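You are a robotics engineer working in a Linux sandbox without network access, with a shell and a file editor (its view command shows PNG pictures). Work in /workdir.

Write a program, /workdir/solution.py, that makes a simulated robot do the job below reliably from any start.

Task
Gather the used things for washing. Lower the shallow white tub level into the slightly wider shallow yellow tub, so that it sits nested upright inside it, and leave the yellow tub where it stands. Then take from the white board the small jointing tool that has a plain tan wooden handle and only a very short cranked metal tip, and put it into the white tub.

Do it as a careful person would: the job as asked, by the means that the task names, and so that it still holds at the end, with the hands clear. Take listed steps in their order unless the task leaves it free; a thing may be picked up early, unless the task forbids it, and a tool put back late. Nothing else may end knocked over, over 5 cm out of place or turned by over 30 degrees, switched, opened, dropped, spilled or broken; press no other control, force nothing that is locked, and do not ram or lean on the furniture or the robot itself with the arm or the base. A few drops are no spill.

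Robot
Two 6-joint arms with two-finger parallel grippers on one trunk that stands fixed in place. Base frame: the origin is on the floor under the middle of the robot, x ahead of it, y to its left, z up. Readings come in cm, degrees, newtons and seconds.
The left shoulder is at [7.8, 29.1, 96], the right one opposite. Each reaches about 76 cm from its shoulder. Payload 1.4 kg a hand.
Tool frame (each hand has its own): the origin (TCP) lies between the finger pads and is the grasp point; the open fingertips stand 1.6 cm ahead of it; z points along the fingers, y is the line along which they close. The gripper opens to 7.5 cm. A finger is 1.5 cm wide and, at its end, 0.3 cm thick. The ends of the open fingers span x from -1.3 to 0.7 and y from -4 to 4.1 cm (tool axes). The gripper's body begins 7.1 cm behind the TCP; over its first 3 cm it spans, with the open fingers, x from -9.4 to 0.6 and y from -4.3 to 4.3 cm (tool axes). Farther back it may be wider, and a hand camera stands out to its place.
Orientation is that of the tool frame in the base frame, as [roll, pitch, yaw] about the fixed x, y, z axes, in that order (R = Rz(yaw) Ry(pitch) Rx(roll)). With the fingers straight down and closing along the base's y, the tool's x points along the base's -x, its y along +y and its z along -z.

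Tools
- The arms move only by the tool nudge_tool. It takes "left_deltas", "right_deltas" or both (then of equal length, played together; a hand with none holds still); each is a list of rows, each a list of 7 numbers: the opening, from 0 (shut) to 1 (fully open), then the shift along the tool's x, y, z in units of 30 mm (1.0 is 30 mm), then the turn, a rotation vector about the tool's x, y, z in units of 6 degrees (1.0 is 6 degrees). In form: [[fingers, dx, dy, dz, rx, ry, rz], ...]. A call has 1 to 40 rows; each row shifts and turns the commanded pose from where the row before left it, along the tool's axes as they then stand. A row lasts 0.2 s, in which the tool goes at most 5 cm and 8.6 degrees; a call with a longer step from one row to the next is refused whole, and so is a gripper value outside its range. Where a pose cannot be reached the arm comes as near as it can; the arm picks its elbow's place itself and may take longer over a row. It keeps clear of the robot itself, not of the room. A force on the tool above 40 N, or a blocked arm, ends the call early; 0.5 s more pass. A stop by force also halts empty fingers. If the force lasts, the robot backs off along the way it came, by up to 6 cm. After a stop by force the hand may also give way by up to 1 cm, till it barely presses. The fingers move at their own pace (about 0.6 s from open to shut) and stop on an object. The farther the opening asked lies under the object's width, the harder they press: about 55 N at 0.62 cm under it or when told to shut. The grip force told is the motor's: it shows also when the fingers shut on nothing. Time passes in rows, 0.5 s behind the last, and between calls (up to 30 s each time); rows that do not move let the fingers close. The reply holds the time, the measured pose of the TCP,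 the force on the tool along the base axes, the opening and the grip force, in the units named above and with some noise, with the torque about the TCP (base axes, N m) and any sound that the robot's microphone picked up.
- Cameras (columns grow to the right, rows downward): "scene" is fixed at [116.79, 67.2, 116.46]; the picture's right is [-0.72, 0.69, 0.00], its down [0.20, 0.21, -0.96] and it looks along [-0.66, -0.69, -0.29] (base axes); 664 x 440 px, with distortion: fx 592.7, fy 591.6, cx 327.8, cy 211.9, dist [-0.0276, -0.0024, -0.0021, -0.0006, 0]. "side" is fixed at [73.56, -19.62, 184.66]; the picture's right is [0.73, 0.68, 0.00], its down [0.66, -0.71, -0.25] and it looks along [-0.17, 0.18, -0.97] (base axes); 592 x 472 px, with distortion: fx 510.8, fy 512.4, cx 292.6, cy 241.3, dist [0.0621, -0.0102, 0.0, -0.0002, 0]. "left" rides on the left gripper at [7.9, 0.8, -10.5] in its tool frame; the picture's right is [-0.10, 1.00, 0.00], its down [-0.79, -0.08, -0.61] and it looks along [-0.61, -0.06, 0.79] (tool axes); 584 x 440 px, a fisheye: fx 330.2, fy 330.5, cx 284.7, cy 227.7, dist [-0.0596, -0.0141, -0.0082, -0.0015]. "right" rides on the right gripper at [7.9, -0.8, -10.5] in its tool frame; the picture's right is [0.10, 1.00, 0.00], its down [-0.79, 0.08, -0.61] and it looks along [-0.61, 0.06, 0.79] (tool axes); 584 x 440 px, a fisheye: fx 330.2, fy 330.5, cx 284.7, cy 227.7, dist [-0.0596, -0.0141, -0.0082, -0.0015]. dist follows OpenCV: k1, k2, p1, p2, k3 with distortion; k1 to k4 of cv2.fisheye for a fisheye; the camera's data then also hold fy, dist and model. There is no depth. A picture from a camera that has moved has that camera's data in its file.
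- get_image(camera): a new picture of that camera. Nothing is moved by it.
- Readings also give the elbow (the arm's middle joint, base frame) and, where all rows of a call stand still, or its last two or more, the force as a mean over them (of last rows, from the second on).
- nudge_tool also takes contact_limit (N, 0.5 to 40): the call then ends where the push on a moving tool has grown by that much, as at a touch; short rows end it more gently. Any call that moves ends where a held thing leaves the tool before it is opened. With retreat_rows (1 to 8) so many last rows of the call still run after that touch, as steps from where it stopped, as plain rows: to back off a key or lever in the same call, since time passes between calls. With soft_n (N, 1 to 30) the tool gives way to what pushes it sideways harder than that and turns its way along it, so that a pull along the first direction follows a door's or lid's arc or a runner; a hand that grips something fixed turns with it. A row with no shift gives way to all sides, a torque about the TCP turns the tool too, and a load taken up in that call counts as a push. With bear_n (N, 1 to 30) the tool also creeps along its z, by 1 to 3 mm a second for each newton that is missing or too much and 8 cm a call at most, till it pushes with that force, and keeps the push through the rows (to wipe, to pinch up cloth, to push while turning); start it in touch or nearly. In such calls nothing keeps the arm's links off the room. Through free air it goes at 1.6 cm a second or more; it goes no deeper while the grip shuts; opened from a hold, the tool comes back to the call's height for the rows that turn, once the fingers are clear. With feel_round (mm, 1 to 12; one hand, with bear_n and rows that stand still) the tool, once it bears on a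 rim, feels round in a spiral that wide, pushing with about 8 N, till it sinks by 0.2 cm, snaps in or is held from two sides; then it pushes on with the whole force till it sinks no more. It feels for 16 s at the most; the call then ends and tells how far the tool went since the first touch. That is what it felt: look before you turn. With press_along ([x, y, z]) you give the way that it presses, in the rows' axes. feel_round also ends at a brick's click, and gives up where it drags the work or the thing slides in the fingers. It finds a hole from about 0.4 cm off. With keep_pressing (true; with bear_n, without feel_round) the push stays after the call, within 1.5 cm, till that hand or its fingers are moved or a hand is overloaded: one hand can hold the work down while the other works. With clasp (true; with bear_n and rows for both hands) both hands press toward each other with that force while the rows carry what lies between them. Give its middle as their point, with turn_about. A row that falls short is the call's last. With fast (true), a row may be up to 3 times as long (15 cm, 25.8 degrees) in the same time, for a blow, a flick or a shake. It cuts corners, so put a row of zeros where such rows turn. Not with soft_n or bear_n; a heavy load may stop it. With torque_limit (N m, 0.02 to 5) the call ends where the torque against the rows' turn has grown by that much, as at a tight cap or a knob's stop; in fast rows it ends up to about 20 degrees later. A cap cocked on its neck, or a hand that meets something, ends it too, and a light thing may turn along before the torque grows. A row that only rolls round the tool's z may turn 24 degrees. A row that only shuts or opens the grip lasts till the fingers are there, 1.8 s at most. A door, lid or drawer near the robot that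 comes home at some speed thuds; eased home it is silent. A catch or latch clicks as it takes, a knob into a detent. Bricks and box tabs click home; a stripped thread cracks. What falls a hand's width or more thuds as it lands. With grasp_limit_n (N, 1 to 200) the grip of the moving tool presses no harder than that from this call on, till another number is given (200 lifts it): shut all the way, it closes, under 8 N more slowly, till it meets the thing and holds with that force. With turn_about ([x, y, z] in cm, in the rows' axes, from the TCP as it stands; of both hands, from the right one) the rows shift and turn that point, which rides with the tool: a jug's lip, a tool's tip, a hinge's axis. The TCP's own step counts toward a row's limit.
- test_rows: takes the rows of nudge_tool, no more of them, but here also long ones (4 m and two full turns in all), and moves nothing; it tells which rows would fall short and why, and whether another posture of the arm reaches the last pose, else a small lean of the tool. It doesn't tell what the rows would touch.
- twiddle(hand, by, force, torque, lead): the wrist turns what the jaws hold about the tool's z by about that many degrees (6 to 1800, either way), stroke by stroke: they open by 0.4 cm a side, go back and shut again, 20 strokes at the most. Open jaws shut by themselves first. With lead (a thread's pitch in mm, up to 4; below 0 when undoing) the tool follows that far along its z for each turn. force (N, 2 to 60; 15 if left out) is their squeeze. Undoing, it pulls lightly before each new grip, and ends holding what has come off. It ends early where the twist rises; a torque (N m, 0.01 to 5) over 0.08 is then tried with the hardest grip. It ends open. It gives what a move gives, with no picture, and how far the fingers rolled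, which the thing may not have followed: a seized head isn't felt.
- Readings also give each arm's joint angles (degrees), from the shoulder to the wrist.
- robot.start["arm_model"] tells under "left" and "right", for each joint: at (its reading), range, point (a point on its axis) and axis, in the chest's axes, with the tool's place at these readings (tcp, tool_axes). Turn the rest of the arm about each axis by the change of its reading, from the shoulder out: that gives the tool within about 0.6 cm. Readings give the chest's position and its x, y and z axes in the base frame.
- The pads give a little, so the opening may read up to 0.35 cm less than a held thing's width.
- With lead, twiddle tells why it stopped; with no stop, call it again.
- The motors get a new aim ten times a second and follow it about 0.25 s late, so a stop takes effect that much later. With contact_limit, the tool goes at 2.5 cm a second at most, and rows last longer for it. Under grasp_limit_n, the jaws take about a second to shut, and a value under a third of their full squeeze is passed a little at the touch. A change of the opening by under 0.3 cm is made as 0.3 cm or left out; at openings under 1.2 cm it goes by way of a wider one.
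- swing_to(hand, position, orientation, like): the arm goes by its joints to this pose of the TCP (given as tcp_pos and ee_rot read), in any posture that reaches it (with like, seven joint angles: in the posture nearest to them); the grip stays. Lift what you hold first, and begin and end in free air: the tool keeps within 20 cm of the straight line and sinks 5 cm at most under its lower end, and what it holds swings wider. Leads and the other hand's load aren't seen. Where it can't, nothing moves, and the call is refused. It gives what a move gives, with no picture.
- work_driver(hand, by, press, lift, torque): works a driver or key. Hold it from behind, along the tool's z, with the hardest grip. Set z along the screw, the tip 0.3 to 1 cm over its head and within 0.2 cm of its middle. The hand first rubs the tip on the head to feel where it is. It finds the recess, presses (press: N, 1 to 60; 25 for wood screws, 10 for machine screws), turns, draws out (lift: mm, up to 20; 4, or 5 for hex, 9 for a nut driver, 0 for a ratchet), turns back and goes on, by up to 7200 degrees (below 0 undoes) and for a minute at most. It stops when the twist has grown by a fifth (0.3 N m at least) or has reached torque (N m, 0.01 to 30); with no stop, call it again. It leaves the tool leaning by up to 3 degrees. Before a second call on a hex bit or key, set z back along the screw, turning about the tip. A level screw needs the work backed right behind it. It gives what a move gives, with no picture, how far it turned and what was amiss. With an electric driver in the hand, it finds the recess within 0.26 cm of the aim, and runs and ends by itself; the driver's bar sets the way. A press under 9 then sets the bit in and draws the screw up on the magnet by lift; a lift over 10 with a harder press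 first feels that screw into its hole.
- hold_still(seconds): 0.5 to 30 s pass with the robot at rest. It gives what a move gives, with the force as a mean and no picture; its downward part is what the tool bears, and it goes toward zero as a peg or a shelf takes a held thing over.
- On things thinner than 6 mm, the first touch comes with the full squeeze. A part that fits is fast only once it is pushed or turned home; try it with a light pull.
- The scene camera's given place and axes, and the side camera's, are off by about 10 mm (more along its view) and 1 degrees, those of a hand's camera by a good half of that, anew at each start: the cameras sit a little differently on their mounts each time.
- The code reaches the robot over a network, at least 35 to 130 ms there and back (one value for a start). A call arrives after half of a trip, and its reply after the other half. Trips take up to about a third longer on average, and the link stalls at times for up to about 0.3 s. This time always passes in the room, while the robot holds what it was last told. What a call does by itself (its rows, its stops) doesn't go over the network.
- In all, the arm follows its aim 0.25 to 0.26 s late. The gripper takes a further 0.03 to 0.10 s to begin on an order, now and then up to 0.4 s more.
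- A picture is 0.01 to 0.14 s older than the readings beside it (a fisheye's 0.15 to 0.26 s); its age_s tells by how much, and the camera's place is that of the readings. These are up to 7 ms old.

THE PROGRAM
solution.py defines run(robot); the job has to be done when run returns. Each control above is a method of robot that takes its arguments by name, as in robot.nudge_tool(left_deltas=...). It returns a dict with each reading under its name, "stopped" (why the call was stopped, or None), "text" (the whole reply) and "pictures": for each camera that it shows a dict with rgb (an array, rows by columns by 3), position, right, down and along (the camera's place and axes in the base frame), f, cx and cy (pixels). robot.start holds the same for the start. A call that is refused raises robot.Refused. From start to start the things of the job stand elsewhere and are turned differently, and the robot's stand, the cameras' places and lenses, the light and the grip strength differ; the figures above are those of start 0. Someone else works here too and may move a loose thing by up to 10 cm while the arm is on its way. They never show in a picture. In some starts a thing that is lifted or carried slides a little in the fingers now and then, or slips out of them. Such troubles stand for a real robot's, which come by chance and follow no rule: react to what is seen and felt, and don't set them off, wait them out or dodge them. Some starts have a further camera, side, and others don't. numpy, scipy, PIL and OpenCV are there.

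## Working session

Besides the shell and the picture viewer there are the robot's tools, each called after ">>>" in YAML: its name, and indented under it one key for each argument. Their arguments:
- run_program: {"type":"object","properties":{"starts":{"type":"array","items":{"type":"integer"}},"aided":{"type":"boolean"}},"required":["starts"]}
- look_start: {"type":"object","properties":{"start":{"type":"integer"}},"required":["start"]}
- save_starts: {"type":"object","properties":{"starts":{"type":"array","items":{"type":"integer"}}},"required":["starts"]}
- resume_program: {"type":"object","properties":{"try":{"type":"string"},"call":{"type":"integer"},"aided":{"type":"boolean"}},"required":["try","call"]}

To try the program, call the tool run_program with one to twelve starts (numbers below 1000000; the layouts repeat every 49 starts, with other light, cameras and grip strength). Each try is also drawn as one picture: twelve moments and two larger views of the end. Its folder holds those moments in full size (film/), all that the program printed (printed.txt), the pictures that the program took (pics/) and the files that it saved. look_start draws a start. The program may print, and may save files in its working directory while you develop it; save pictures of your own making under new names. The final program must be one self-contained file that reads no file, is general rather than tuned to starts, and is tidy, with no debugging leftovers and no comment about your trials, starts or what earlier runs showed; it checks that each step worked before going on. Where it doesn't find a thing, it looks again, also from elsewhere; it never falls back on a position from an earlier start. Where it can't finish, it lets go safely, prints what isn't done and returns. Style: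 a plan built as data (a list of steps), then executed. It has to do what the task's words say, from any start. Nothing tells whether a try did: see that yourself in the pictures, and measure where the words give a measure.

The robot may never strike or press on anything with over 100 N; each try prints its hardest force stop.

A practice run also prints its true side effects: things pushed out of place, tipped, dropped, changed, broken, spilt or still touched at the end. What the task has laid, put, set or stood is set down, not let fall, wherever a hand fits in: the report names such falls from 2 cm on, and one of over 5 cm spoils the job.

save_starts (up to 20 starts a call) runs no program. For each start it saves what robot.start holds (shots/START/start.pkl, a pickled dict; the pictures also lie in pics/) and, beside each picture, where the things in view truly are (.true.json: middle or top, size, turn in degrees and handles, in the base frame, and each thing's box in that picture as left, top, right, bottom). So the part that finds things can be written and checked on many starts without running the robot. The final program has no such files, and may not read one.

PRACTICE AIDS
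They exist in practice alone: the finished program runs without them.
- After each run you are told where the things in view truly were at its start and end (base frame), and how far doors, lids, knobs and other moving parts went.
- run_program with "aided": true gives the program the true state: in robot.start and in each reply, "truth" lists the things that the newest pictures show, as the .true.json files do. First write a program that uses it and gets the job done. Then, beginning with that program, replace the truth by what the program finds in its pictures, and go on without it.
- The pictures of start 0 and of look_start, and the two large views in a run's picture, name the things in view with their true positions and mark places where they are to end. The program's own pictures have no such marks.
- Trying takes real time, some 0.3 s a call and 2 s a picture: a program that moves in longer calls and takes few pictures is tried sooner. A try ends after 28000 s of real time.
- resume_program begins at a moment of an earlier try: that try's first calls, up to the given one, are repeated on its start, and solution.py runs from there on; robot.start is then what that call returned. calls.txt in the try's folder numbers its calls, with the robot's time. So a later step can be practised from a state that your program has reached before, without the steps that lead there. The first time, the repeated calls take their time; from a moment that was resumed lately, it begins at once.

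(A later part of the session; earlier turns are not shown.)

View /workdir/my/m.png

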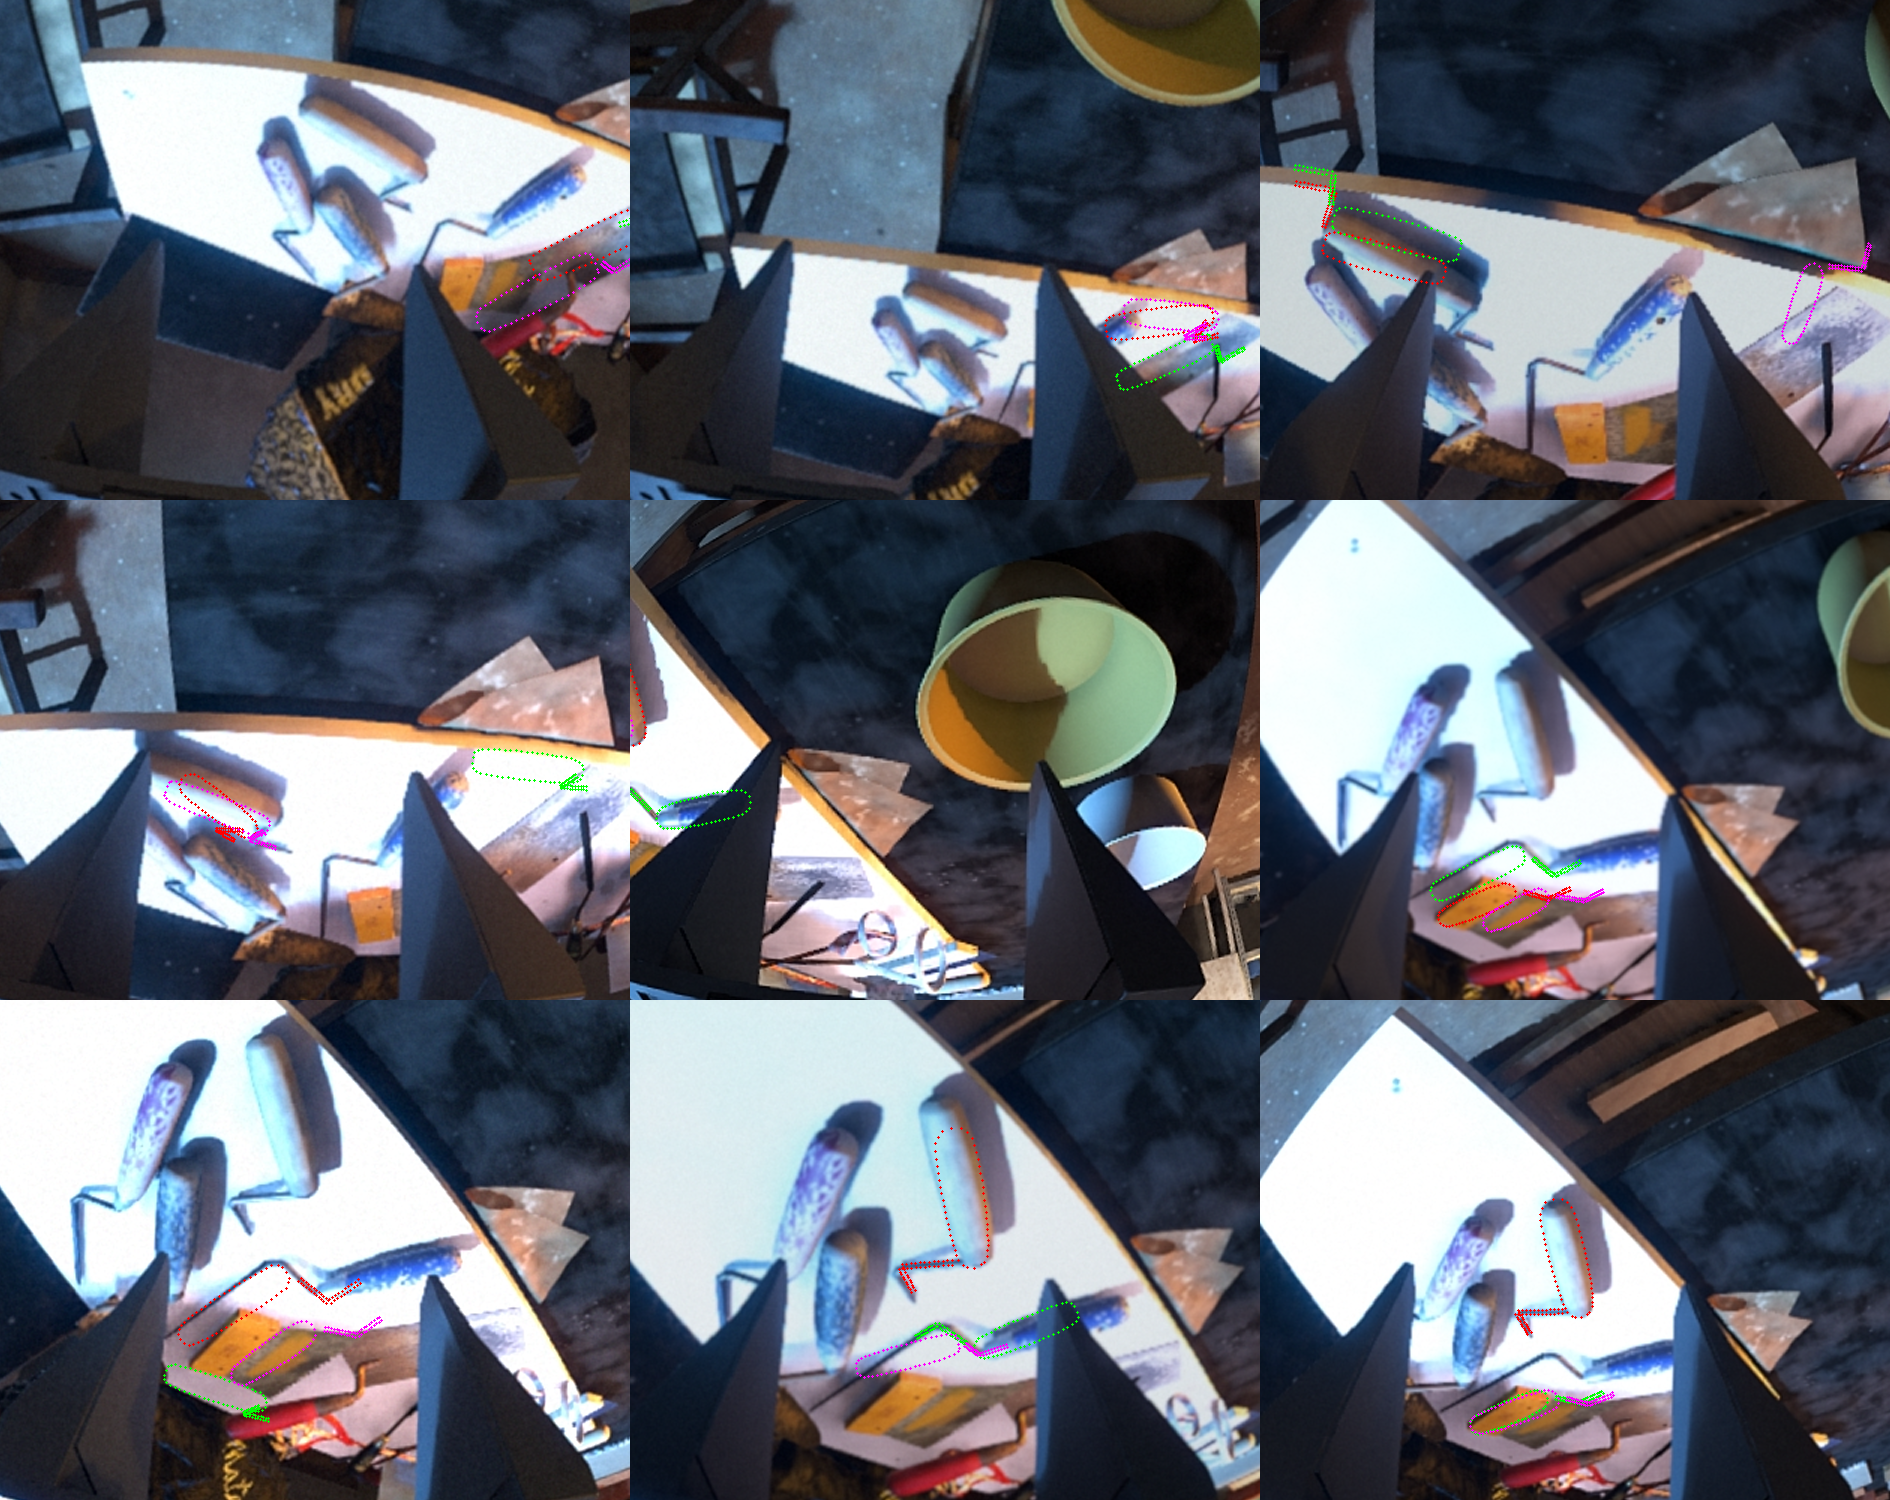

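```bash
cd /workdir; cat build.sh; wc -l src/*; cat src/00_head.py src/10_geometry.py src/20_shapes.py
```

```text
#!/bin/sh
if [ "$1" = final ]; then cat src/[0-8]*.py > solution.py; else cat src/*.py > solution.py; fi
python -m py_compile solution.py && wc -l solution.py
    8 src/00_head.py
  107 src/10_geometry.py
  161 src/20_shapes.py
  155 src/30_view.py
  118 src/40_finding.py
   60 src/50_linkage.py
   96 src/60_planning.py
   91 src/70_hand.py
  234 src/80_job.py
   68 src/90_debug.py
 1098 total
from dataclasses import dataclass
from itertools import chain

import cv2
import numpy as np
from scipy.optimize import least_squares
from scipy.spatial.transform import Rotation

# ---------------------------------------------------------------- geometry (cm, degrees)

X, Y, Z = np.eye(3)
FINGERS_DOWN = np.diag([-1.0, 1.0, -1.0])


def norm(v):
    return float(np.linalg.norm(v))


def unit(v):
    v = np.asarray(v, float)
    return v / (np.linalg.norm(v, axis=-1, keepdims=True) + 1e-12)


def spin(rotvec):
    """Rotation matrices for rotation vectors in degrees."""
    return Rotation.from_rotvec(np.asarray(rotvec, float), degrees=True).as_matrix()


def rotvec_of(R):
    return Rotation.from_matrix(R).as_rotvec(degrees=True)


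def wrapped(degrees):
    return (degrees + 180) % 360 - 180


def bearing(v):
    return np.degrees(np.arctan2(v[..., 1], v[..., 0]))


def toward(degrees):
    a = np.radians(degrees)
    return np.stack([np.cos(a), np.sin(a), np.zeros_like(a)], -1)


def angle_between(a, b):
    return float(np.degrees(np.arccos(np.clip(unit(a) @ unit(b), -1, 1))))


def aligning(a, b):
    """The least rotation that takes direction a to direction b."""
    return spin(unit(np.cross(a, b)) * angle_between(a, b))


def about(axis, degrees):
    return spin(np.multiply.outer(degrees, axis))


def excess(value, limit=0.0):
    return np.maximum(value - limit, 0.0)


class Pose:
    """A place p and axes R, or arrays of them; calling it maps points of its own frame outward."""

    def __init__(self, p=(0, 0, 0), R=np.eye(3)):
        self.p, self.R = np.array(p, float), np.array(R, float)

    def __call__(self, points):
        points = np.asarray(points, float)
        if points.ndim == 1:
            return self.R @ points + self.p
        return self.turn(points) + self.p[..., None, :]

    def __getitem__(self, index):
        return Pose(self.p[index], self.R[index] if self.R.ndim > 2 else self.R)

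    def turn(self, directions):
        return directions @ self.R.swapaxes(-1, -2)

    def __matmul__(self, other):
        return Pose((self.R @ other.p[..., None])[..., 0] + self.p, self.R @ other.R)

    def inverse(self):
        back = self.R.swapaxes(-1, -2)
        return Pose(-(back @ self.p[..., None])[..., 0], back)

    def shifted(self, by):
        return Pose(self.p + by, self.R)

    def raised(self, by):
        return self.shifted(np.multiply.outer(by, Z))

    def blend(self, other, t):
        return Pose(self.p + np.multiply.outer(t, other.p - self.p), self.R @ about(rotvec_of(self.R.T @ other.R), t))

    def gap(self, other):
        """Distance and angle to another pose."""
        return norm(other.p - self.p), norm(rotvec_of(self.R.T @ other.R))


def cheapest(cost, *ranges):
    """The arguments within the ranges at which a vectorised cost is least, and that cost."""
    low, high = np.array(ranges, float).T
    rng = np.random.default_rng(0)
    tries = rng.uniform(low, high, (800 * len(ranges), len(ranges)))
    for _ in range(12):
        costs = cost(*tries.T)
        best = tries[np.argsort(costs)[:40]]
        steps = best[rng.integers(40, size=600)] - best[rng.integers(40, size=600)]
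        offspring = best[rng.integers(20, size=600)] + steps * rng.uniform(0, 0.9, (600, 1))
        tries = np.clip(np.vstack([best, offspring + rng.normal(0, 0.005, steps.shape) * (high - low)]), low, high)
    return tries[0], float(costs.min())


# ---------------------------------------------------------------- shapes of the things

BENCH_Z = 76.2          # heights at which a search begins; each close look measures them anew
BOARD_Z = 77.8


def along_line(points, count):
    """Evenly spaced points of a polyline, with its directions there."""
    points = np.asarray(points, float)
    run = np.r_[0, np.cumsum(np.linalg.norm(np.diff(points, axis=0), axis=1))]
    at = (np.arange(count) + 0.5) / count * run[-1]
    piece = np.searchsorted(run, at) - 1
    direction = unit(np.diff(points, axis=0))[piece]
    return points[piece] + direction * (at - run[piece])[:, None], direction


def rod_edges(centres, directions, radius, eye):
    """Both outlines of a round rod as seen from the eye."""
    side = unit(np.cross(directions, eye - centres)) * np.reshape(radius, (-1, 1))
    return np.concatenate([centres + side, centres - side], -2), np.concatenate([directions, directions], -2)


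def silhouette(cloud, eye, count):
    """The outline of a convex cloud of points as seen from the eye."""
    rays = (cloud - eye) @ aligning(Z, cloud.mean(0) - eye)
    corners = cv2.convexHull((rays[:, :2] / rays[:, 2:]).astype(np.float32), returnPoints=False).ravel()
    loop = np.roll(corners, -corners.argmin())
    return along_line(cloud[np.r_[loop, loop[0]]], count)


class Tub:
    """A cone with a bead round its rim. Its frame lies at the rim's top, z up."""
    BEAD = 0.27
    RING = toward(np.arange(0, 360, 6.0))
    ROUND = np.cross(Z, RING)
    middle = np.zeros(3)

    def __init__(self, name, rim, foot, height):
        self.name, self.rim, self.foot, self.height = name, rim, foot, height
        self.wall = rim + 0.03
        self.slope = (self.wall - foot) / height
        self.rods = self.RING[::3] * rim - Z * self.BEAD, self.ROUND[::3], self.BEAD

    def outline(self, eye):
        bead, along = rod_edges(self.RING * self.rim - Z * self.BEAD, self.ROUND, self.BEAD, eye)
        distinct = np.r_[self.RING @ eye < self.rim + 1.3, np.ones(len(self.RING), bool)]
        parts = [(bead[distinct], along[distinct])]
        level = self.wall + self.slope * eye[2]
        facing = self.RING @ eye > level
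        parts.append(((self.RING * self.foot - Z * self.height)[facing], self.ROUND[facing]))
        if abs(level) < 0.95 * norm(eye[:2]):
            for side in (-1, 1):
                out = toward(bearing(eye) + side * np.degrees(np.arccos(level / norm(eye[:2]))))
                parts.append(along_line([out * (self.wall - self.slope) - Z, out * self.foot - Z * self.height], 8))
        return [np.vstack(part) for part in zip(*parts)]

    def hulls(self):
        return [np.vstack([self.RING * (self.rim + self.BEAD), self.RING * self.foot - Z * self.height])]

    def overlap(self, pose, balls, margin):
        """How far balls (x, y, z, radius) that ride on a pose in this frame must rise to clear tub and bench."""
        centres, radii = pose(balls[:, :3]), balls[:, 3]
        r, wide = np.hypot(centres[..., 0], centres[..., 1]), radii + margin
        inner, outer = self.rim - self.BEAD, self.rim + self.BEAD + 0.7
        beside = excess(np.maximum(inner - r, r - outer))
        on_rim = np.sqrt(excess(wide ** 2 - beside ** 2)) - margin
        within = np.maximum(0.25 - self.height + radii, (r + wide - inner) / self.slope)
        lowest = np.where(beside < wide, on_rim, np.where(r < inner, within, 1.0 - self.height + radii))
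        return (lowest - centres[..., 2]).max(-1)


class Nest(Tub):
    """One tub seated in another, in the inner one's frame."""

    def __init__(self, name, inner, outer, seated):
        super().__init__(name, inner.rim, inner.foot, inner.height)
        self.outer, self.drop = outer, Z * seated

    def outline(self, eye):
        lip, along = rod_edges(self.RING * self.rim - Z * self.BEAD, self.ROUND, self.BEAD, eye)
        points, directions = self.outer.outline(eye + self.drop)
        outside = (points[:, 2] < -0.6) | (np.hypot(points[:, 0], points[:, 1]) > self.outer.rim + 0.08)
        inside = slice(len(self.RING), None)
        return np.vstack([lip[inside], points[outside] - self.drop]), np.vstack([along[inside], directions[outside]])


class Jointer:
    """A turned handle along x from its butt, and a crank to one side (1 left, -1 right)."""
    name = "jointer"
    STATIONS = np.array([0.0, 0.4, 1.0, 2.2, 4.0, 6.0, 8.0, 9.7, 10.9, 11.4])
    RADII = np.array([0.81, 1.04, 1.11, 1.2, 1.27, 1.28, 1.27, 1.19, 1.07, 0.81])
    RADIUS = RADII.max()
    CRANK = np.array([[11.85, 0.0, -0.14], [12.02, 5.41, -1.0], [15.61, 5.06, -0.95]])
    WIRE = 0.17
    middle = np.array([6.4, 0.0, 0.0])

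    def __init__(self, side):
        self.crank = self.CRANK * [1, side, 1]
        ring = np.roll(Tub.RING, 1, axis=1)
        self.handle = np.vstack([X * s + ring * r for s, r in zip(self.STATIONS, self.RADII)])
        axis, wire = along_line([X * 0.4, X * 11.0], 10), along_line(self.crank, 9)
        radii = np.r_[np.interp(axis[0][:, 0], self.STATIONS, self.RADII), np.full(9, self.WIRE)]
        self.rods = np.vstack([axis[0], wire[0]]), np.vstack([axis[1], wire[1]]), radii
        self.balls = np.vstack([np.c_[self.rods[0], radii], np.c_[self.crank, np.full(3, self.WIRE)]])

    def pieces(self, eye):
        """The outlines of the handle, the shank and the tip."""
        elbow, corner, tip = self.crank
        return [silhouette(self.handle, eye, 50),
                rod_edges(*along_line([0.75 * elbow + 0.25 * corner, corner], 12), self.WIRE, eye),
                rod_edges(*along_line([corner, tip], 10), self.WIRE, eye)]

    def outline(self, eye):
        return [np.vstack(part) for part in zip(*self.pieces(eye))]

    def hulls(self):
        return [self.handle, self.crank[:2], self.crank[1:]]


class Fingers:
    """Both fingers at a given opening, in the tool frame."""
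    TIP = 1.6
    BACK = np.array([[0.5, 0.28, 1.63], [0.51, 0.77, -1.16], [0.48, 1.59, -3.06], [0.54, 2.36, -5.07],
                     [0.2, 2.55, -5.8]])
    CREASE = np.array([[0.43, -0.03, 1.6], [0.67, 0.37, -5.6]])
    FRONT = np.array([[-0.37, 0.02, 1.75], [-1.69, 0.0, 0.29], [-2.79, 0.1, -0.8], [-4.94, 0.22, -3.22]])
    BODY = np.array([[x, y, z] for x in (-9.4, 0.6) for y in np.linspace(-6.5, 6.5, 7) for z in (-5.8, -10.0)])
    FINGER_BALLS = np.array([[0.25, 0.15, 1.4, 0.22], [0.15, 0.3, 0.2, 0.35], [0.1, 0.4, -1.1, 0.45],
                             [0.0, 0.7, -2.5, 0.7], [-0.3, 1.0, -4.0, 1.0], [-0.6, 1.2, -5.5, 1.3],
                             [-0.3, 0.1, 1.4, 0.22], [-1.3, 0.2, 0.3, 0.3], [-2.4, 0.25, -0.8, 0.35],
                             [-3.5, 0.3, -2.0, 0.4], [-4.5, 0.4, -3.2, 0.5]])
    WRIST_BALLS = np.array([[x, y, -8.6, 1.6] for x in (-1.0, -4.4, -7.8) for y in (-4.0, 0.0, 4.0)]
                           + [[9.0, 0.0, -11.9, 2.0], [-4.4, 0.0, -14.0, 4.0], [-4.4, 0.0, -20.0, 4.0]])
    middle = np.zeros(3)

    def __init__(self, opening):
        self.opening = opening
        centres, radii = self.FINGER_BALLS[:, :3], self.FINGER_BALLS[:, 3]
        self.balls = np.vstack([np.c_[finger, radii] for finger in self.both(centres)] + [self.WRIST_BALLS])

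    def both(self, points):
        return [(np.asarray(points) + Y * self.opening / 2) * [1, side, 1] for side in (-1, 1)]

    def outline(self, eye):
        lines = ((self.BACK, 24), (self.CREASE, 10), (self.FRONT, 18), ([self.CREASE[0], self.BACK[0]], 2))
        parts = [along_line(line, count) for points, count in lines for line in self.both(points)]
        return [np.vstack(part) for part in zip(*parts)]

    def hulls(self):
        tip = np.vstack([self.BACK[:2], self.CREASE[:1], self.FRONT[:3]])
        root = np.vstack([self.BACK[1:], self.CREASE[1:], self.FRONT[2:], [[-7.5, 0.3, -6.0]]])
        return self.both(tip) + self.both(root) + [self.BODY]


WHITE = Tub("white tub", rim=6.4, foot=5.64, height=6.3)
YELLOW = Tub("yellow tub", rim=7.03, foot=5.87, height=6.85)
SEATED = 0.1            # height of the white tub's rim over the yellow one's when nested
NEST = Nest("nested tubs", WHITE, YELLOW, SEATED)
JOINTER, JOINTER_OVERTURNED = Jointer(-1), Jointer(1)
```

```bash
cd /workdir; cat src/30_view.py src/40_finding.py
```

```text
# ---------------------------------------------------------------- pictures

class View:
    """One picture with its camera, and the thin edges in it with their directions."""

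    def __init__(self, picture, camera=None):
        self.rgb = picture["rgb"]
        self.camera = camera or self.camera_of(picture)
        self.focal = np.array([picture["f"], picture.get("fy", picture["f"])], float)
        self.centre = np.array([picture["cx"], picture["cy"]], float)
        self.lens = np.array(picture.get("dist", np.zeros(5)), float)
        self.fisheye = picture.get("model") == "fisheye"
        self.shade = cv2.GaussianBlur((self.rgb / 255.0).astype(np.float32) ** 0.6, (0, 0), 0.8)
        self.edges = self._thin_edges()
        self.clear = np.zeros(self.rgb.shape[:2], np.uint8)
        self.clear[3:-3, 3:-3] = 1
        if self.fisheye:
            rows, cols = np.indices(self.clear.shape)
            self.clear[np.hypot(cols - self.centre[0], rows - self.centre[1]) > 0.93 * self.focal[0]] = 0
        self._blurred = {}

    @staticmethod
    def camera_of(picture):
        u, _, vt = np.linalg.svd(np.array([picture[k] for k in ("right", "down", "along")], float).T)
        return Pose(picture["position"], u @ vt)

    def _thin_edges(self):
        """Per pixel: the edge's strength (0 to 1) times the cosine and sine of twice its normal's angle."""
        gx, gy = cv2.Sobel(self.shade, -1, 1, 0) / 8, cv2.Sobel(self.shade, -1, 0, 1) / 8
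        a, b = (gx * gx - gy * gy).mean(2), (2 * gx * gy).mean(2)
        power = np.hypot(a, b) + 1e-12
        normal = np.arctan2(b, a) / 2
        rows, cols = np.indices(power.shape, np.float32)
        dx, dy = np.cos(normal), np.sin(normal)
        crest = np.maximum(cv2.remap(power, cols + dx, rows + dy, cv2.INTER_LINEAR),
                           cv2.remap(power, cols - dx, rows - dy, cv2.INTER_LINEAR)) <= power
        return np.dstack([a, b]) * (crest / (power + 0.011 ** 2))[..., None]

    def project(self, points):
        x, y, z = np.moveaxis((points - self.camera.p) @ self.camera.R, -1, 0)
        k = self.lens
        if self.fisheye:
            r = np.hypot(x, y) + 1e-9
            t = np.minimum(np.arctan2(r, z), 1.25)
            t2 = t * t
            gain = t * (1 + t2 * (k[0] + t2 * (k[1] + t2 * (k[2] + t2 * k[3])))) / r
            return np.stack([x * gain, y * gain], -1) * self.focal + self.centre
        z = np.maximum(z, 1e-3)
        x, y = np.clip(x / z, -1.2, 1.2), np.clip(y / z, -1.2, 1.2)
        r2 = x * x + y * y
        gain = 1 + r2 * (k[0] + r2 * (k[1] + r2 * k[4]))
        return np.stack([x * gain + 2 * k[2] * x * y + k[3] * (r2 + 2 * x * x),
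                         y * gain + k[2] * (r2 + 2 * y * y) + 2 * k[3] * x * y], -1) * self.focal + self.centre

    def pixels_per_cm(self, point):
        return self.focal[0] / norm(point - self.camera.p)

    @staticmethod
    def sample(image, pixels):
        flat = pixels.reshape(-1, 2).astype(np.float32)
        grid = np.resize(flat, (len(flat) // 1024 + 1, 1024, 2))
        values = cv2.remap(image, grid, None, cv2.INTER_LINEAR).reshape(grid.size // 2, -1)[:len(flat)]
        return values.reshape(pixels.shape[:-1] + image.shape[2:])

    def within(self, points):
        pixels = self.project(points)
        return ((pixels > 0) & (pixels < self.rgb.shape[1::-1])).all(-1)

    def shows(self, points):
        return self.sample(self.clear, self.project(points)) > 0

    def cover(self, shape, pose):
        """Leave out of account what a shape hides."""
        for points in shape.hulls():
            hull = cv2.convexHull(self.project(pose(points)).round().astype(np.int32))
            cv2.fillConvexPoly(self.clear, hull, 0)
            cv2.polylines(self.clear, [hull], True, 0, 6)
        self._blurred = {}

    def trace(self, points, directions):
        """Pixels of outline points, and the outline's unit normals there."""
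        pixels = self.project(points)
        return pixels, unit(self.project(points + 0.05 * directions) - pixels)[..., ::-1] * [1, -1]

    def support(self, points, directions, blur):
        """For each outline point, how well an edge of its direction lies within the blur (up to 1)."""
        blur = max(1.2, round(2 * blur) / 2)
        if blur not in self._blurred:
            self._blurred[blur] = cv2.GaussianBlur(self.edges * self.clear[..., None], (0, 0), blur) * 2.5 * blur
        pixels, n = self.trace(points, directions)
        found = self.sample(self._blurred[blur], pixels)
        return np.minimum(found[..., 0] * (n[..., 0] ** 2 - n[..., 1] ** 2)
                          + found[..., 1] * 2 * n[..., 0] * n[..., 1], 1.0)

    def nearest_edges(self, pixels, normals):
        """The strongest step in colour close along each normal, and whether there is one."""
        offsets = np.arange(-2.5, 2.6, 0.25)
        ahead, behind = (self.sample(self.shade, pixels[:, None] + (offsets + d)[:, None] * normals[:, None])
                         for d in (0.6, -0.6))
        step = np.linalg.norm(ahead - behind, axis=-1)
        best = step.argmax(1)
        found = (best > 0) & (best < len(offsets) - 1) & (step.max(1) > 0.02)
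        return pixels + offsets[best, None] * normals, found & (self.sample(self.clear, pixels) > 0)


@dataclass
class Sighting:
    """Where a shape lies, what share of its outline is in view, and how well that part fits."""
    shape: object
    pose: Pose
    score: float = 0.0
    seen: float = 0.0

    @property
    def middle(self):
        return self.pose(self.shape.middle)


def fit(view, shape, guess, shift, turn):
    """Fit a shape's outline to the edges. shift and turn say how far off the guess may be along its axes."""
    spread = np.r_[np.broadcast_to(shift, 3), np.broadcast_to(turn, 3)] + 1e-3
    pivot = shape.middle
    rng = np.random.default_rng(0)

    def pose_at(x):
        R = spin(x[..., 3:])
        return guess @ Pose(pivot + x[..., :3] - R @ pivot, R)

    def outline_at(x):
        return shape.outline(pose_at(x).inverse()(view.camera.p))

    x, cover = np.zeros(6), np.diag(spread ** 2)
    widest = np.clip(0.3 * spread[:3].max() * view.pixels_per_cm(guess(pivot)), 1.5, 7.0)
    for blur, count in zip(np.geomspace(widest, 1.2, 8), (1500, 600, 400, 300, 250, 250, 200, 200)):
        points, directions = outline_at(x)
        tries = np.vstack([x, rng.multivariate_normal(x, cover, count)])
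        poses = pose_at(tries)
        merit = view.support(poses(points), poses.turn(directions), blur).mean(1) - 0.002 * ((tries / spread) ** 2).sum(1)
        best = tries[np.argsort(-merit)[:25]]
        x, cover = best.mean(0), 1.5 * np.cov(best.T) + np.diag((0.02 * spread) ** 2)
    for _ in range(3):
        points, directions = outline_at(x)
        pixels, normals = view.trace(pose_at(x)(points), pose_at(x).turn(directions))
        edges, found = view.nearest_edges(pixels, normals)

        def misses(x):
            return np.r_[((view.project(pose_at(x)(points)) - edges) * normals).sum(1)[found], 0.5 * x / spread]

        x = least_squares(misses, x, loss="soft_l1", f_scale=0.4, x_scale=spread, max_nfev=12).x
    pose = pose_at(x)
    shown = view.shows(pose(points))
    score = view.support(pose(points), pose.turn(directions), 1.2)[shown].sum() / max(shown.sum(), 10)
    return Sighting(shape, pose, float(score), float(shown.mean()))


# ---------------------------------------------------------------- finding things in a picture

def rods_support(view, poses, rods, blur):
    centres, directions, radii = rods
    directions = np.broadcast_to(poses.turn(directions), poses.p.shape[:-1] + directions.shape)
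    return view.support(*rod_edges(poses(centres), directions, radii, view.camera.p), blur).mean(-1)


def peaks(places, merits, apart, count):
    """Indices of the best places, each some way from the better ones."""
    left, kept = np.argsort(-merits)[:200 * count], []
    while len(left) and len(kept) < count:
        kept.append(left[0])
        left = left[np.linalg.norm(places[left] - places[left[0]], axis=1) > apart]
    return kept


def places_in_view(view, centre, radius):
    """A grid on a level disc, as far as it is in view, and the blur that suits its spacing."""
    ticks = np.arange(-radius, radius, 0.6)
    offsets = np.stack(np.meshgrid(ticks, ticks, [0.0]), -1).reshape(-1, 3)
    places = centre + offsets[np.linalg.norm(offsets, axis=1) <= radius]
    blur = np.clip(0.3 * view.pixels_per_cm(centre), 1.5, 7.0)
    return places[view.within(places)], blur


def whiteness(view, pose):
    """About 1.15 for the inside of a white tub and 0.6 for a yellow one, in warm light and in cold."""
    spots = pose(np.vstack([Tub.RING[::4] * r - Z * 0.7 for r in (1.5, 3.0, 4.5)]))
    red, green, blue = view.sample(view.rgb, view.project(spots))[view.shows(spots)].T + 2.0
    return float(np.median(red * blue / green ** 2 * (green / 100) ** 0.35)) if len(green) > 8 else None


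def tub_likeness(view, found):
    sign, colour = -1 if found.shape is YELLOW else 1, whiteness(view, found.pose)
    off_colour = 0.0 if colour is None else excess(0.03, sign * (colour - 0.9))
    return found.score - 3 * off_colour - excess(0.3, found.seen)


def tub_guesses(view, tub, centre, radius):
    places, blur = places_in_view(view, centre, radius)
    if not len(places):
        return []
    merits = rods_support(view, Pose(places), tub.rods, blur)
    return [Sighting(tub, Pose(places[i])) for i in peaks(places, merits, 3.0, 5)]


def mottling(view, pose):
    """How much a handle's brightness varies from spot to spot along it."""
    eye = pose.inverse()(view.camera.p)
    facing = about(X, np.degrees(np.arctan2(eye[2], eye[1])) + np.array([-30, -10, 10, 30])) @ Y
    spots = pose(np.outer(np.arange(1.5, 10.0, 0.4), X) + 1.2 * facing[:, None])
    shade, shown = view.sample(view.shade, view.project(spots)) + 0.03, view.shows(spots)
    bumps = abs(shade[:, 1:-1] * 2 / (shade[:, :-2] + shade[:, 2:]) - 1).mean(-1)[shown[:, :-2] & shown[:, 2:]]
    return float(np.percentile(bumps, 65)) if len(bumps) else 1.0


def jointer_likeness(view, found):
    """High only where a plain handle's sides and ends, the shank and the short tip all fit."""
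    eye = found.pose.inverse()(view.camera.p)
    (points, directions), *crank = found.shape.pieces(eye)
    butt, front, left = points[:, 0] < 0.45, points[:, 0] > 10.85, points @ np.cross(X, eye) > 0
    handle = [(points[part], directions[part]) for part in (butt, front, left & ~butt & ~front, ~left & ~butt & ~front)]
    scores = []
    for points, directions in handle + crank:
        shown = view.shows(found.pose(points))
        if shown.sum() >= 3:
            scores.append(view.support(found.pose(points[shown]), found.pose.turn(directions[shown]), 1.5).mean())
    if len(scores) < 4:
        return 0.0
    return np.mean(scores + sorted(scores)[:2]) - 15 * excess(mottling(view, found.pose), 0.014) - 0.03 * (6 - len(scores))


def jointer_guesses(view, centre, radius):
    """First any bar as thick as the handle, then each way in which the crank may stand out from it."""
    places, blur = places_in_view(view, centre, radius)
    places = places[unit(view.camera.p - places)[:, 2] > 0.35]
    if not len(places):
        return []
    headings = np.arange(0, 180, 10.0)
    bar = along_line([-X * 5, X * 5], 5) + (1.22,)
    merits = np.array([rods_support(view, Pose(places, about(Z, a)), bar, blur) for a in headings])
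    along, across, turn = np.reshape(np.meshgrid(np.arange(-7.4, -3.9, 0.55), [-0.3, 0, 0.3],
                                                 np.add.outer([0, 180], np.arange(-8, 9, 4.0))), (3, -1))
    variants = Pose(R=about(Z, turn)) @ Pose(np.c_[along, across, 0 * along])
    guesses = []
    for i in peaks(places, merits.max(0), 1.3, 60):
        poses = Pose(places[i], about(Z, headings[merits[:, i].argmax()])) @ variants
        for shape in (JOINTER, JOINTER_OVERTURNED):
            merit = rods_support(view, poses, shape.rods, 0.8 * blur)
            pose = poses[merit.argmax()]
            guesses.append(Sighting(shape, pose, merit.max() - 5 * excess(mottling(view, pose), 0.014)))
    marks = np.array([np.r_[guess.pose.p, guess.pose(guess.shape.crank[2])] for guess in guesses])
    return [guesses[i] for i in peaks(marks, np.array([guess.score for guess in guesses]), 2.5, 6)]


def confirm(view, guesses, slack=1.0):
    """Fit the guesses; the one that then looks most like its thing, if any does."""
    best, least = None, 0.45
    for guess in guesses:
        if isinstance(guess.shape, Tub):
            found = fit(view, guess.shape, guess.pose, 0.7 * slack, (2.5, 2.5, 0))
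            likeness = tub_likeness(view, found)
        else:
            found = fit(view, guess.shape, guess.pose, np.array([0.6, 0.5, 0.3]) * slack, 2.5)
            likeness = jointer_likeness(view, found)
        if likeness > least:
            best, least = found, likeness
    return best


def search(view, shape, centre, radius):
    """Look for a thing that rests level, with its middle on a disc."""
    if isinstance(shape, Tub):
        return confirm(view, tub_guesses(view, shape, centre, radius))
    return confirm(view, jointer_guesses(view, centre, radius))
```

```bash
cd /workdir; cat src/50_linkage.py src/60_planning.py
```

```text
# ---------------------------------------------------------------- what an arm can reach

class Linkage:
    """An arm's joint angles for poses of its tool, with the elbow up."""
    JOINTS = [0, 1, 3, 4, 5, 6]

    def __init__(self, model, chest):
        points, axes = np.array(model["point"]) + chest, np.array(model["axis"])
        tool = Pose(np.array(model["tcp"]) + chest, np.transpose(model["tool_axes"]))
        fingers, out = tool.R[:, 2], unit(np.cross(axes[1], Z))
        wrist = points[6] + fingers * ((points[5] - points[6]) @ fingers)
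        self.base, self.wrist = points[0] * [1, 1, 0], tool.inverse()(wrist)
        chain = (np.array([points[1], points[3], points[4], wrist]) - self.base) @ (out + 1j * Z)
        self.shoulder, self.links = chain[0], abs(np.diff(chain))
        self.low, self.high = np.array(model["range"])[self.JOINTS].T
        self.now = np.array(model["at"])[self.JOINTS]
        pitch = np.cross(out, Z)
        self.signs = np.sign((axes[self.JOINTS] * [Z, pitch, pitch, pitch, out, fingers]).sum(1))
        self.zero = self._angles(tool)[0]

    def _angles(self, pose):
        upper, fore, hand = self.links
        wrist, fingers = pose(self.wrist) - self.base, pose.R[..., 2]
        out = toward(bearing(wrist))
        plane = out + 1j * Z
        dip = np.angle((fingers * plane).sum(-1))
        span = (wrist * plane).sum(-1) - hand * np.exp(1j * dip) - self.shoulder
        elbow = -np.arccos(np.clip((abs(span) ** 2 - upper ** 2 - fore ** 2) / (2 * upper * fore), -1, 1))
        lift = np.angle(span / (upper + fore * np.exp(1j * elbow)))
        sway = np.arcsin(np.clip((fingers * np.cross(Z, out)).sum(-1), -1, 1))
        under = out * np.sin(dip)[..., None] - Z * np.cos(dip)[..., None]
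        roll = np.arctan2((np.cross(under, pose.R[..., 0]) * fingers).sum(-1), (under * pose.R[..., 0]).sum(-1))
        angles = np.degrees(np.stack([np.radians(bearing(wrist)), lift, elbow, dip - lift - elbow, sway, roll], -1))
        return angles, upper + fore - abs(span)

    def joints(self, pose):
        return self.now + self.signs * wrapped(self._angles(pose)[0] - self.zero)

    def turned(self, pose, angles):
        """The tool's pose after the joints have turned by small angles."""
        probe = 0.01 * np.eye(6)
        rates = (self.joints(Pose(pose.p + probe[:, :3], spin(probe[:, 3:]) @ pose.R)) - self.joints(pose)) / 0.01
        change = np.linalg.lstsq(rates.T, angles, rcond=1e-3)[0]
        return Pose(pose.p + change[:3], spin(change[3:]) @ pose.R)

    def stiction(self, pose):
        """By how many degrees each joint's command must lead it before it follows."""
        return np.array([0.2, 0.015 * norm((pose.p - self.base)[:2]), 0.4, 0.4, 0.3, 0.3])

    def margins(self, pose):
        """The length that the arm has to spare, and the least angle left to a joint's end."""
        joints = self.joints(pose)
        return self._angles(pose)[1], np.minimum(joints - self.low, self.high - joints).min(-1)

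    def strain(self, pose):
        """0 for an easy pose, 1 at the edge of what is safe to ask for, and steeply more beyond."""
        spare, angle = self.margins(pose)
        return (excess(4.0, spare) / 3.0) ** 4 + (excess(12.0, angle) / 8.0) ** 4


# ---------------------------------------------------------------- choosing grips and set-down poses

RIM_DEPTH = 2.5         # how far the fingertips reach down the white tub's wall
RIM_OPENING = 4.5
RIM_SLANT = 12.0        # at this slant the outer fingertip lies against the wall under the bead
TUB_HOVER = 8.6         # height of the carried tub's rim over the yellow one's
LYING_DEPTH = 2.5       # how far the jointer's middle lies under the rim when its butt rests in the tub


def tip_advance(depth, lean):
    """How far along the fingers the TCP lies past a point that their tips are to pass by this depth."""
    lean = np.radians(lean)
    return (depth - 0.45 * abs(np.sin(lean))) / np.cos(lean) - Fingers.TIP


def rim_grip(heading, side, lean, skew):
    """The tool's pose in a tub's frame that pinches the wall on its left (1) or right (-1).

    With a skew the fingers meet the wall askew and swing the tub square to them as they shut.
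    """
    R = about(Z, skew) @ about(X, -side * RIM_SLANT) @ about(Y, -lean) @ FINGERS_DOWN
    wall = np.multiply.outer(side, Y) * (WHITE.rim - 0.25) - Z * RIM_DEPTH / 2
    return Pose(R=about(Z, heading)) @ Pose(wall + R[..., 2] * tip_advance(RIM_DEPTH / 2, lean)[..., None], R)


def plan_tub(linkage, white, yellow):
    """Cost, grip in the white tub's frame, and the turn of the tub on its way to the yellow one."""
    balls = Fingers(RIM_OPENING).balls

    def cost(side, lean, skew, take, give):
        grip = white @ rim_grip(take, np.sign(side), lean, skew)
        seat = yellow @ rim_grip(give, np.sign(side), lean, 0 * skew)
        strain = sum(linkage.strain(pose) for pose in (grip, grip.raised(TUB_HOVER), seat, seat.raised(TUB_HOVER)))
        bump = excess(YELLOW.overlap(yellow.inverse() @ grip, balls, 2.5))
        twist = sum((wrapped(heading - bearing(tub.p - linkage.base)) / 70) ** 2
                    for heading, tub in ((take, white), (give, yellow)))
        return 0.5 * strain + 3 * bump + twist + ((lean - 25) / 25) ** 2 + (skew / 15) ** 2

    (side, lean, skew, take, give), least = cheapest(cost, (-1, 1), (0, 58), (-45, 45), (-150, 150), (-150, 150))
    side = np.sign(side)
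    return least, rim_grip(take, side, lean, skew), RIM_OPENING, rim_grip(take, side, lean, 0.0), give - take - skew


def handle_opening(tilt):
    """A hand that tilts round the handle opens less, or its lower finger would meet the board early."""
    return 2 * Jointer.RADIUS + np.interp(abs(tilt), [5, 25], [2.8, 1.0])


def handle_grip(station, lean, tilt, facing):
    """The tool's pose in the jointer's frame that holds its handle, facing the crank (1) or the butt (-1)."""
    R = about(X, tilt) @ about(Z, 90 - 90 * facing) @ about(Y, -lean) @ FINGERS_DOWN
    slant = np.radians(abs(tilt))
    depth = np.minimum(0.9, (Jointer.RADIUS - (Jointer.RADIUS + 0.3) * np.sin(slant)) / np.cos(slant))
    return Pose(np.multiply.outer(station, X) + R[..., 2] * tip_advance(depth, lean)[..., None], R)


LAYING_RANGES = (-180, 180), (25, 65), (-90, 90), (-3, 4), (-4, 4)


def laid_in_tub(shape, grip, heading, rise, roll, along, across):
    """The jointer's pose in the tub's frame, butt down and as low as it and the hand that holds it can go."""
    R = about(Y, -rise) @ about(X, roll)
    offset = np.multiply.outer(along, X) + np.multiply.outer(across, Y)
    pose = Pose(R=about(Z, heading)) @ Pose(offset - R @ shape.middle, R)
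    fingers = Fingers(2 * Jointer.RADIUS + 1.2).balls
    return pose.raised(np.maximum(WHITE.overlap(pose, shape.balls, 0.5), WHITE.overlap(pose @ grip, fingers, 0.4) + 0.3))


def laying_cost(linkage, shape, grip, tub, *laying):
    pose = laid_in_tub(shape, grip, *laying)
    tool = tub @ pose @ grip
    drop = pose(shape.middle)[..., 2] + LYING_DEPTH
    twist = (wrapped(bearing(tool.R[..., 1]) - 90 - bearing(tub.p - linkage.base)) / 90) ** 2
    return drop + 3 * excess(drop, 1.6) + 0.3 * (linkage.strain(tool) + linkage.strain(tool.raised(8.0)) + twist)


def plan_jointer(linkage, jointer, tub):
    """Cost, grip in the jointer's frame and opening, such that the same hand can lay it into the tub."""
    def cost(station, lean, tilt, facing, *laying):
        grip = handle_grip(station, lean, tilt, np.sign(facing))
        tool = jointer.pose @ grip
        strain = linkage.strain(tool) + linkage.strain(tool.raised(4.0))
        bump = excess(WHITE.overlap(tub.inverse() @ tool, Fingers.WRIST_BALLS, 2.0))
        awkward = (tilt / 20) ** 2 + ((station - 6.5) / 3) ** 2 + ((lean - 20) / 30) ** 2 + (facing < 0)
        return 0.3 * (strain + awkward) + bump + laying_cost(linkage, jointer.shape, grip, tub, *laying)

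    (station, lean, tilt, facing, *_), least = cheapest(cost, (3, 10), (-20, 44), (-38, 38), (-0.5, 1), *LAYING_RANGES)
    return least, handle_grip(station, lean, tilt, np.sign(facing)), handle_opening(tilt)


def plan_laying(linkage, shape, grip, tub):
    """Cost and the jointer's pose in the tub's frame for a grip as it has turned out."""
    laying, least = cheapest(lambda *laying: laying_cost(linkage, shape, grip, tub, *laying), *LAYING_RANGES)
    return least, laid_in_tub(shape, grip, *laying)
```

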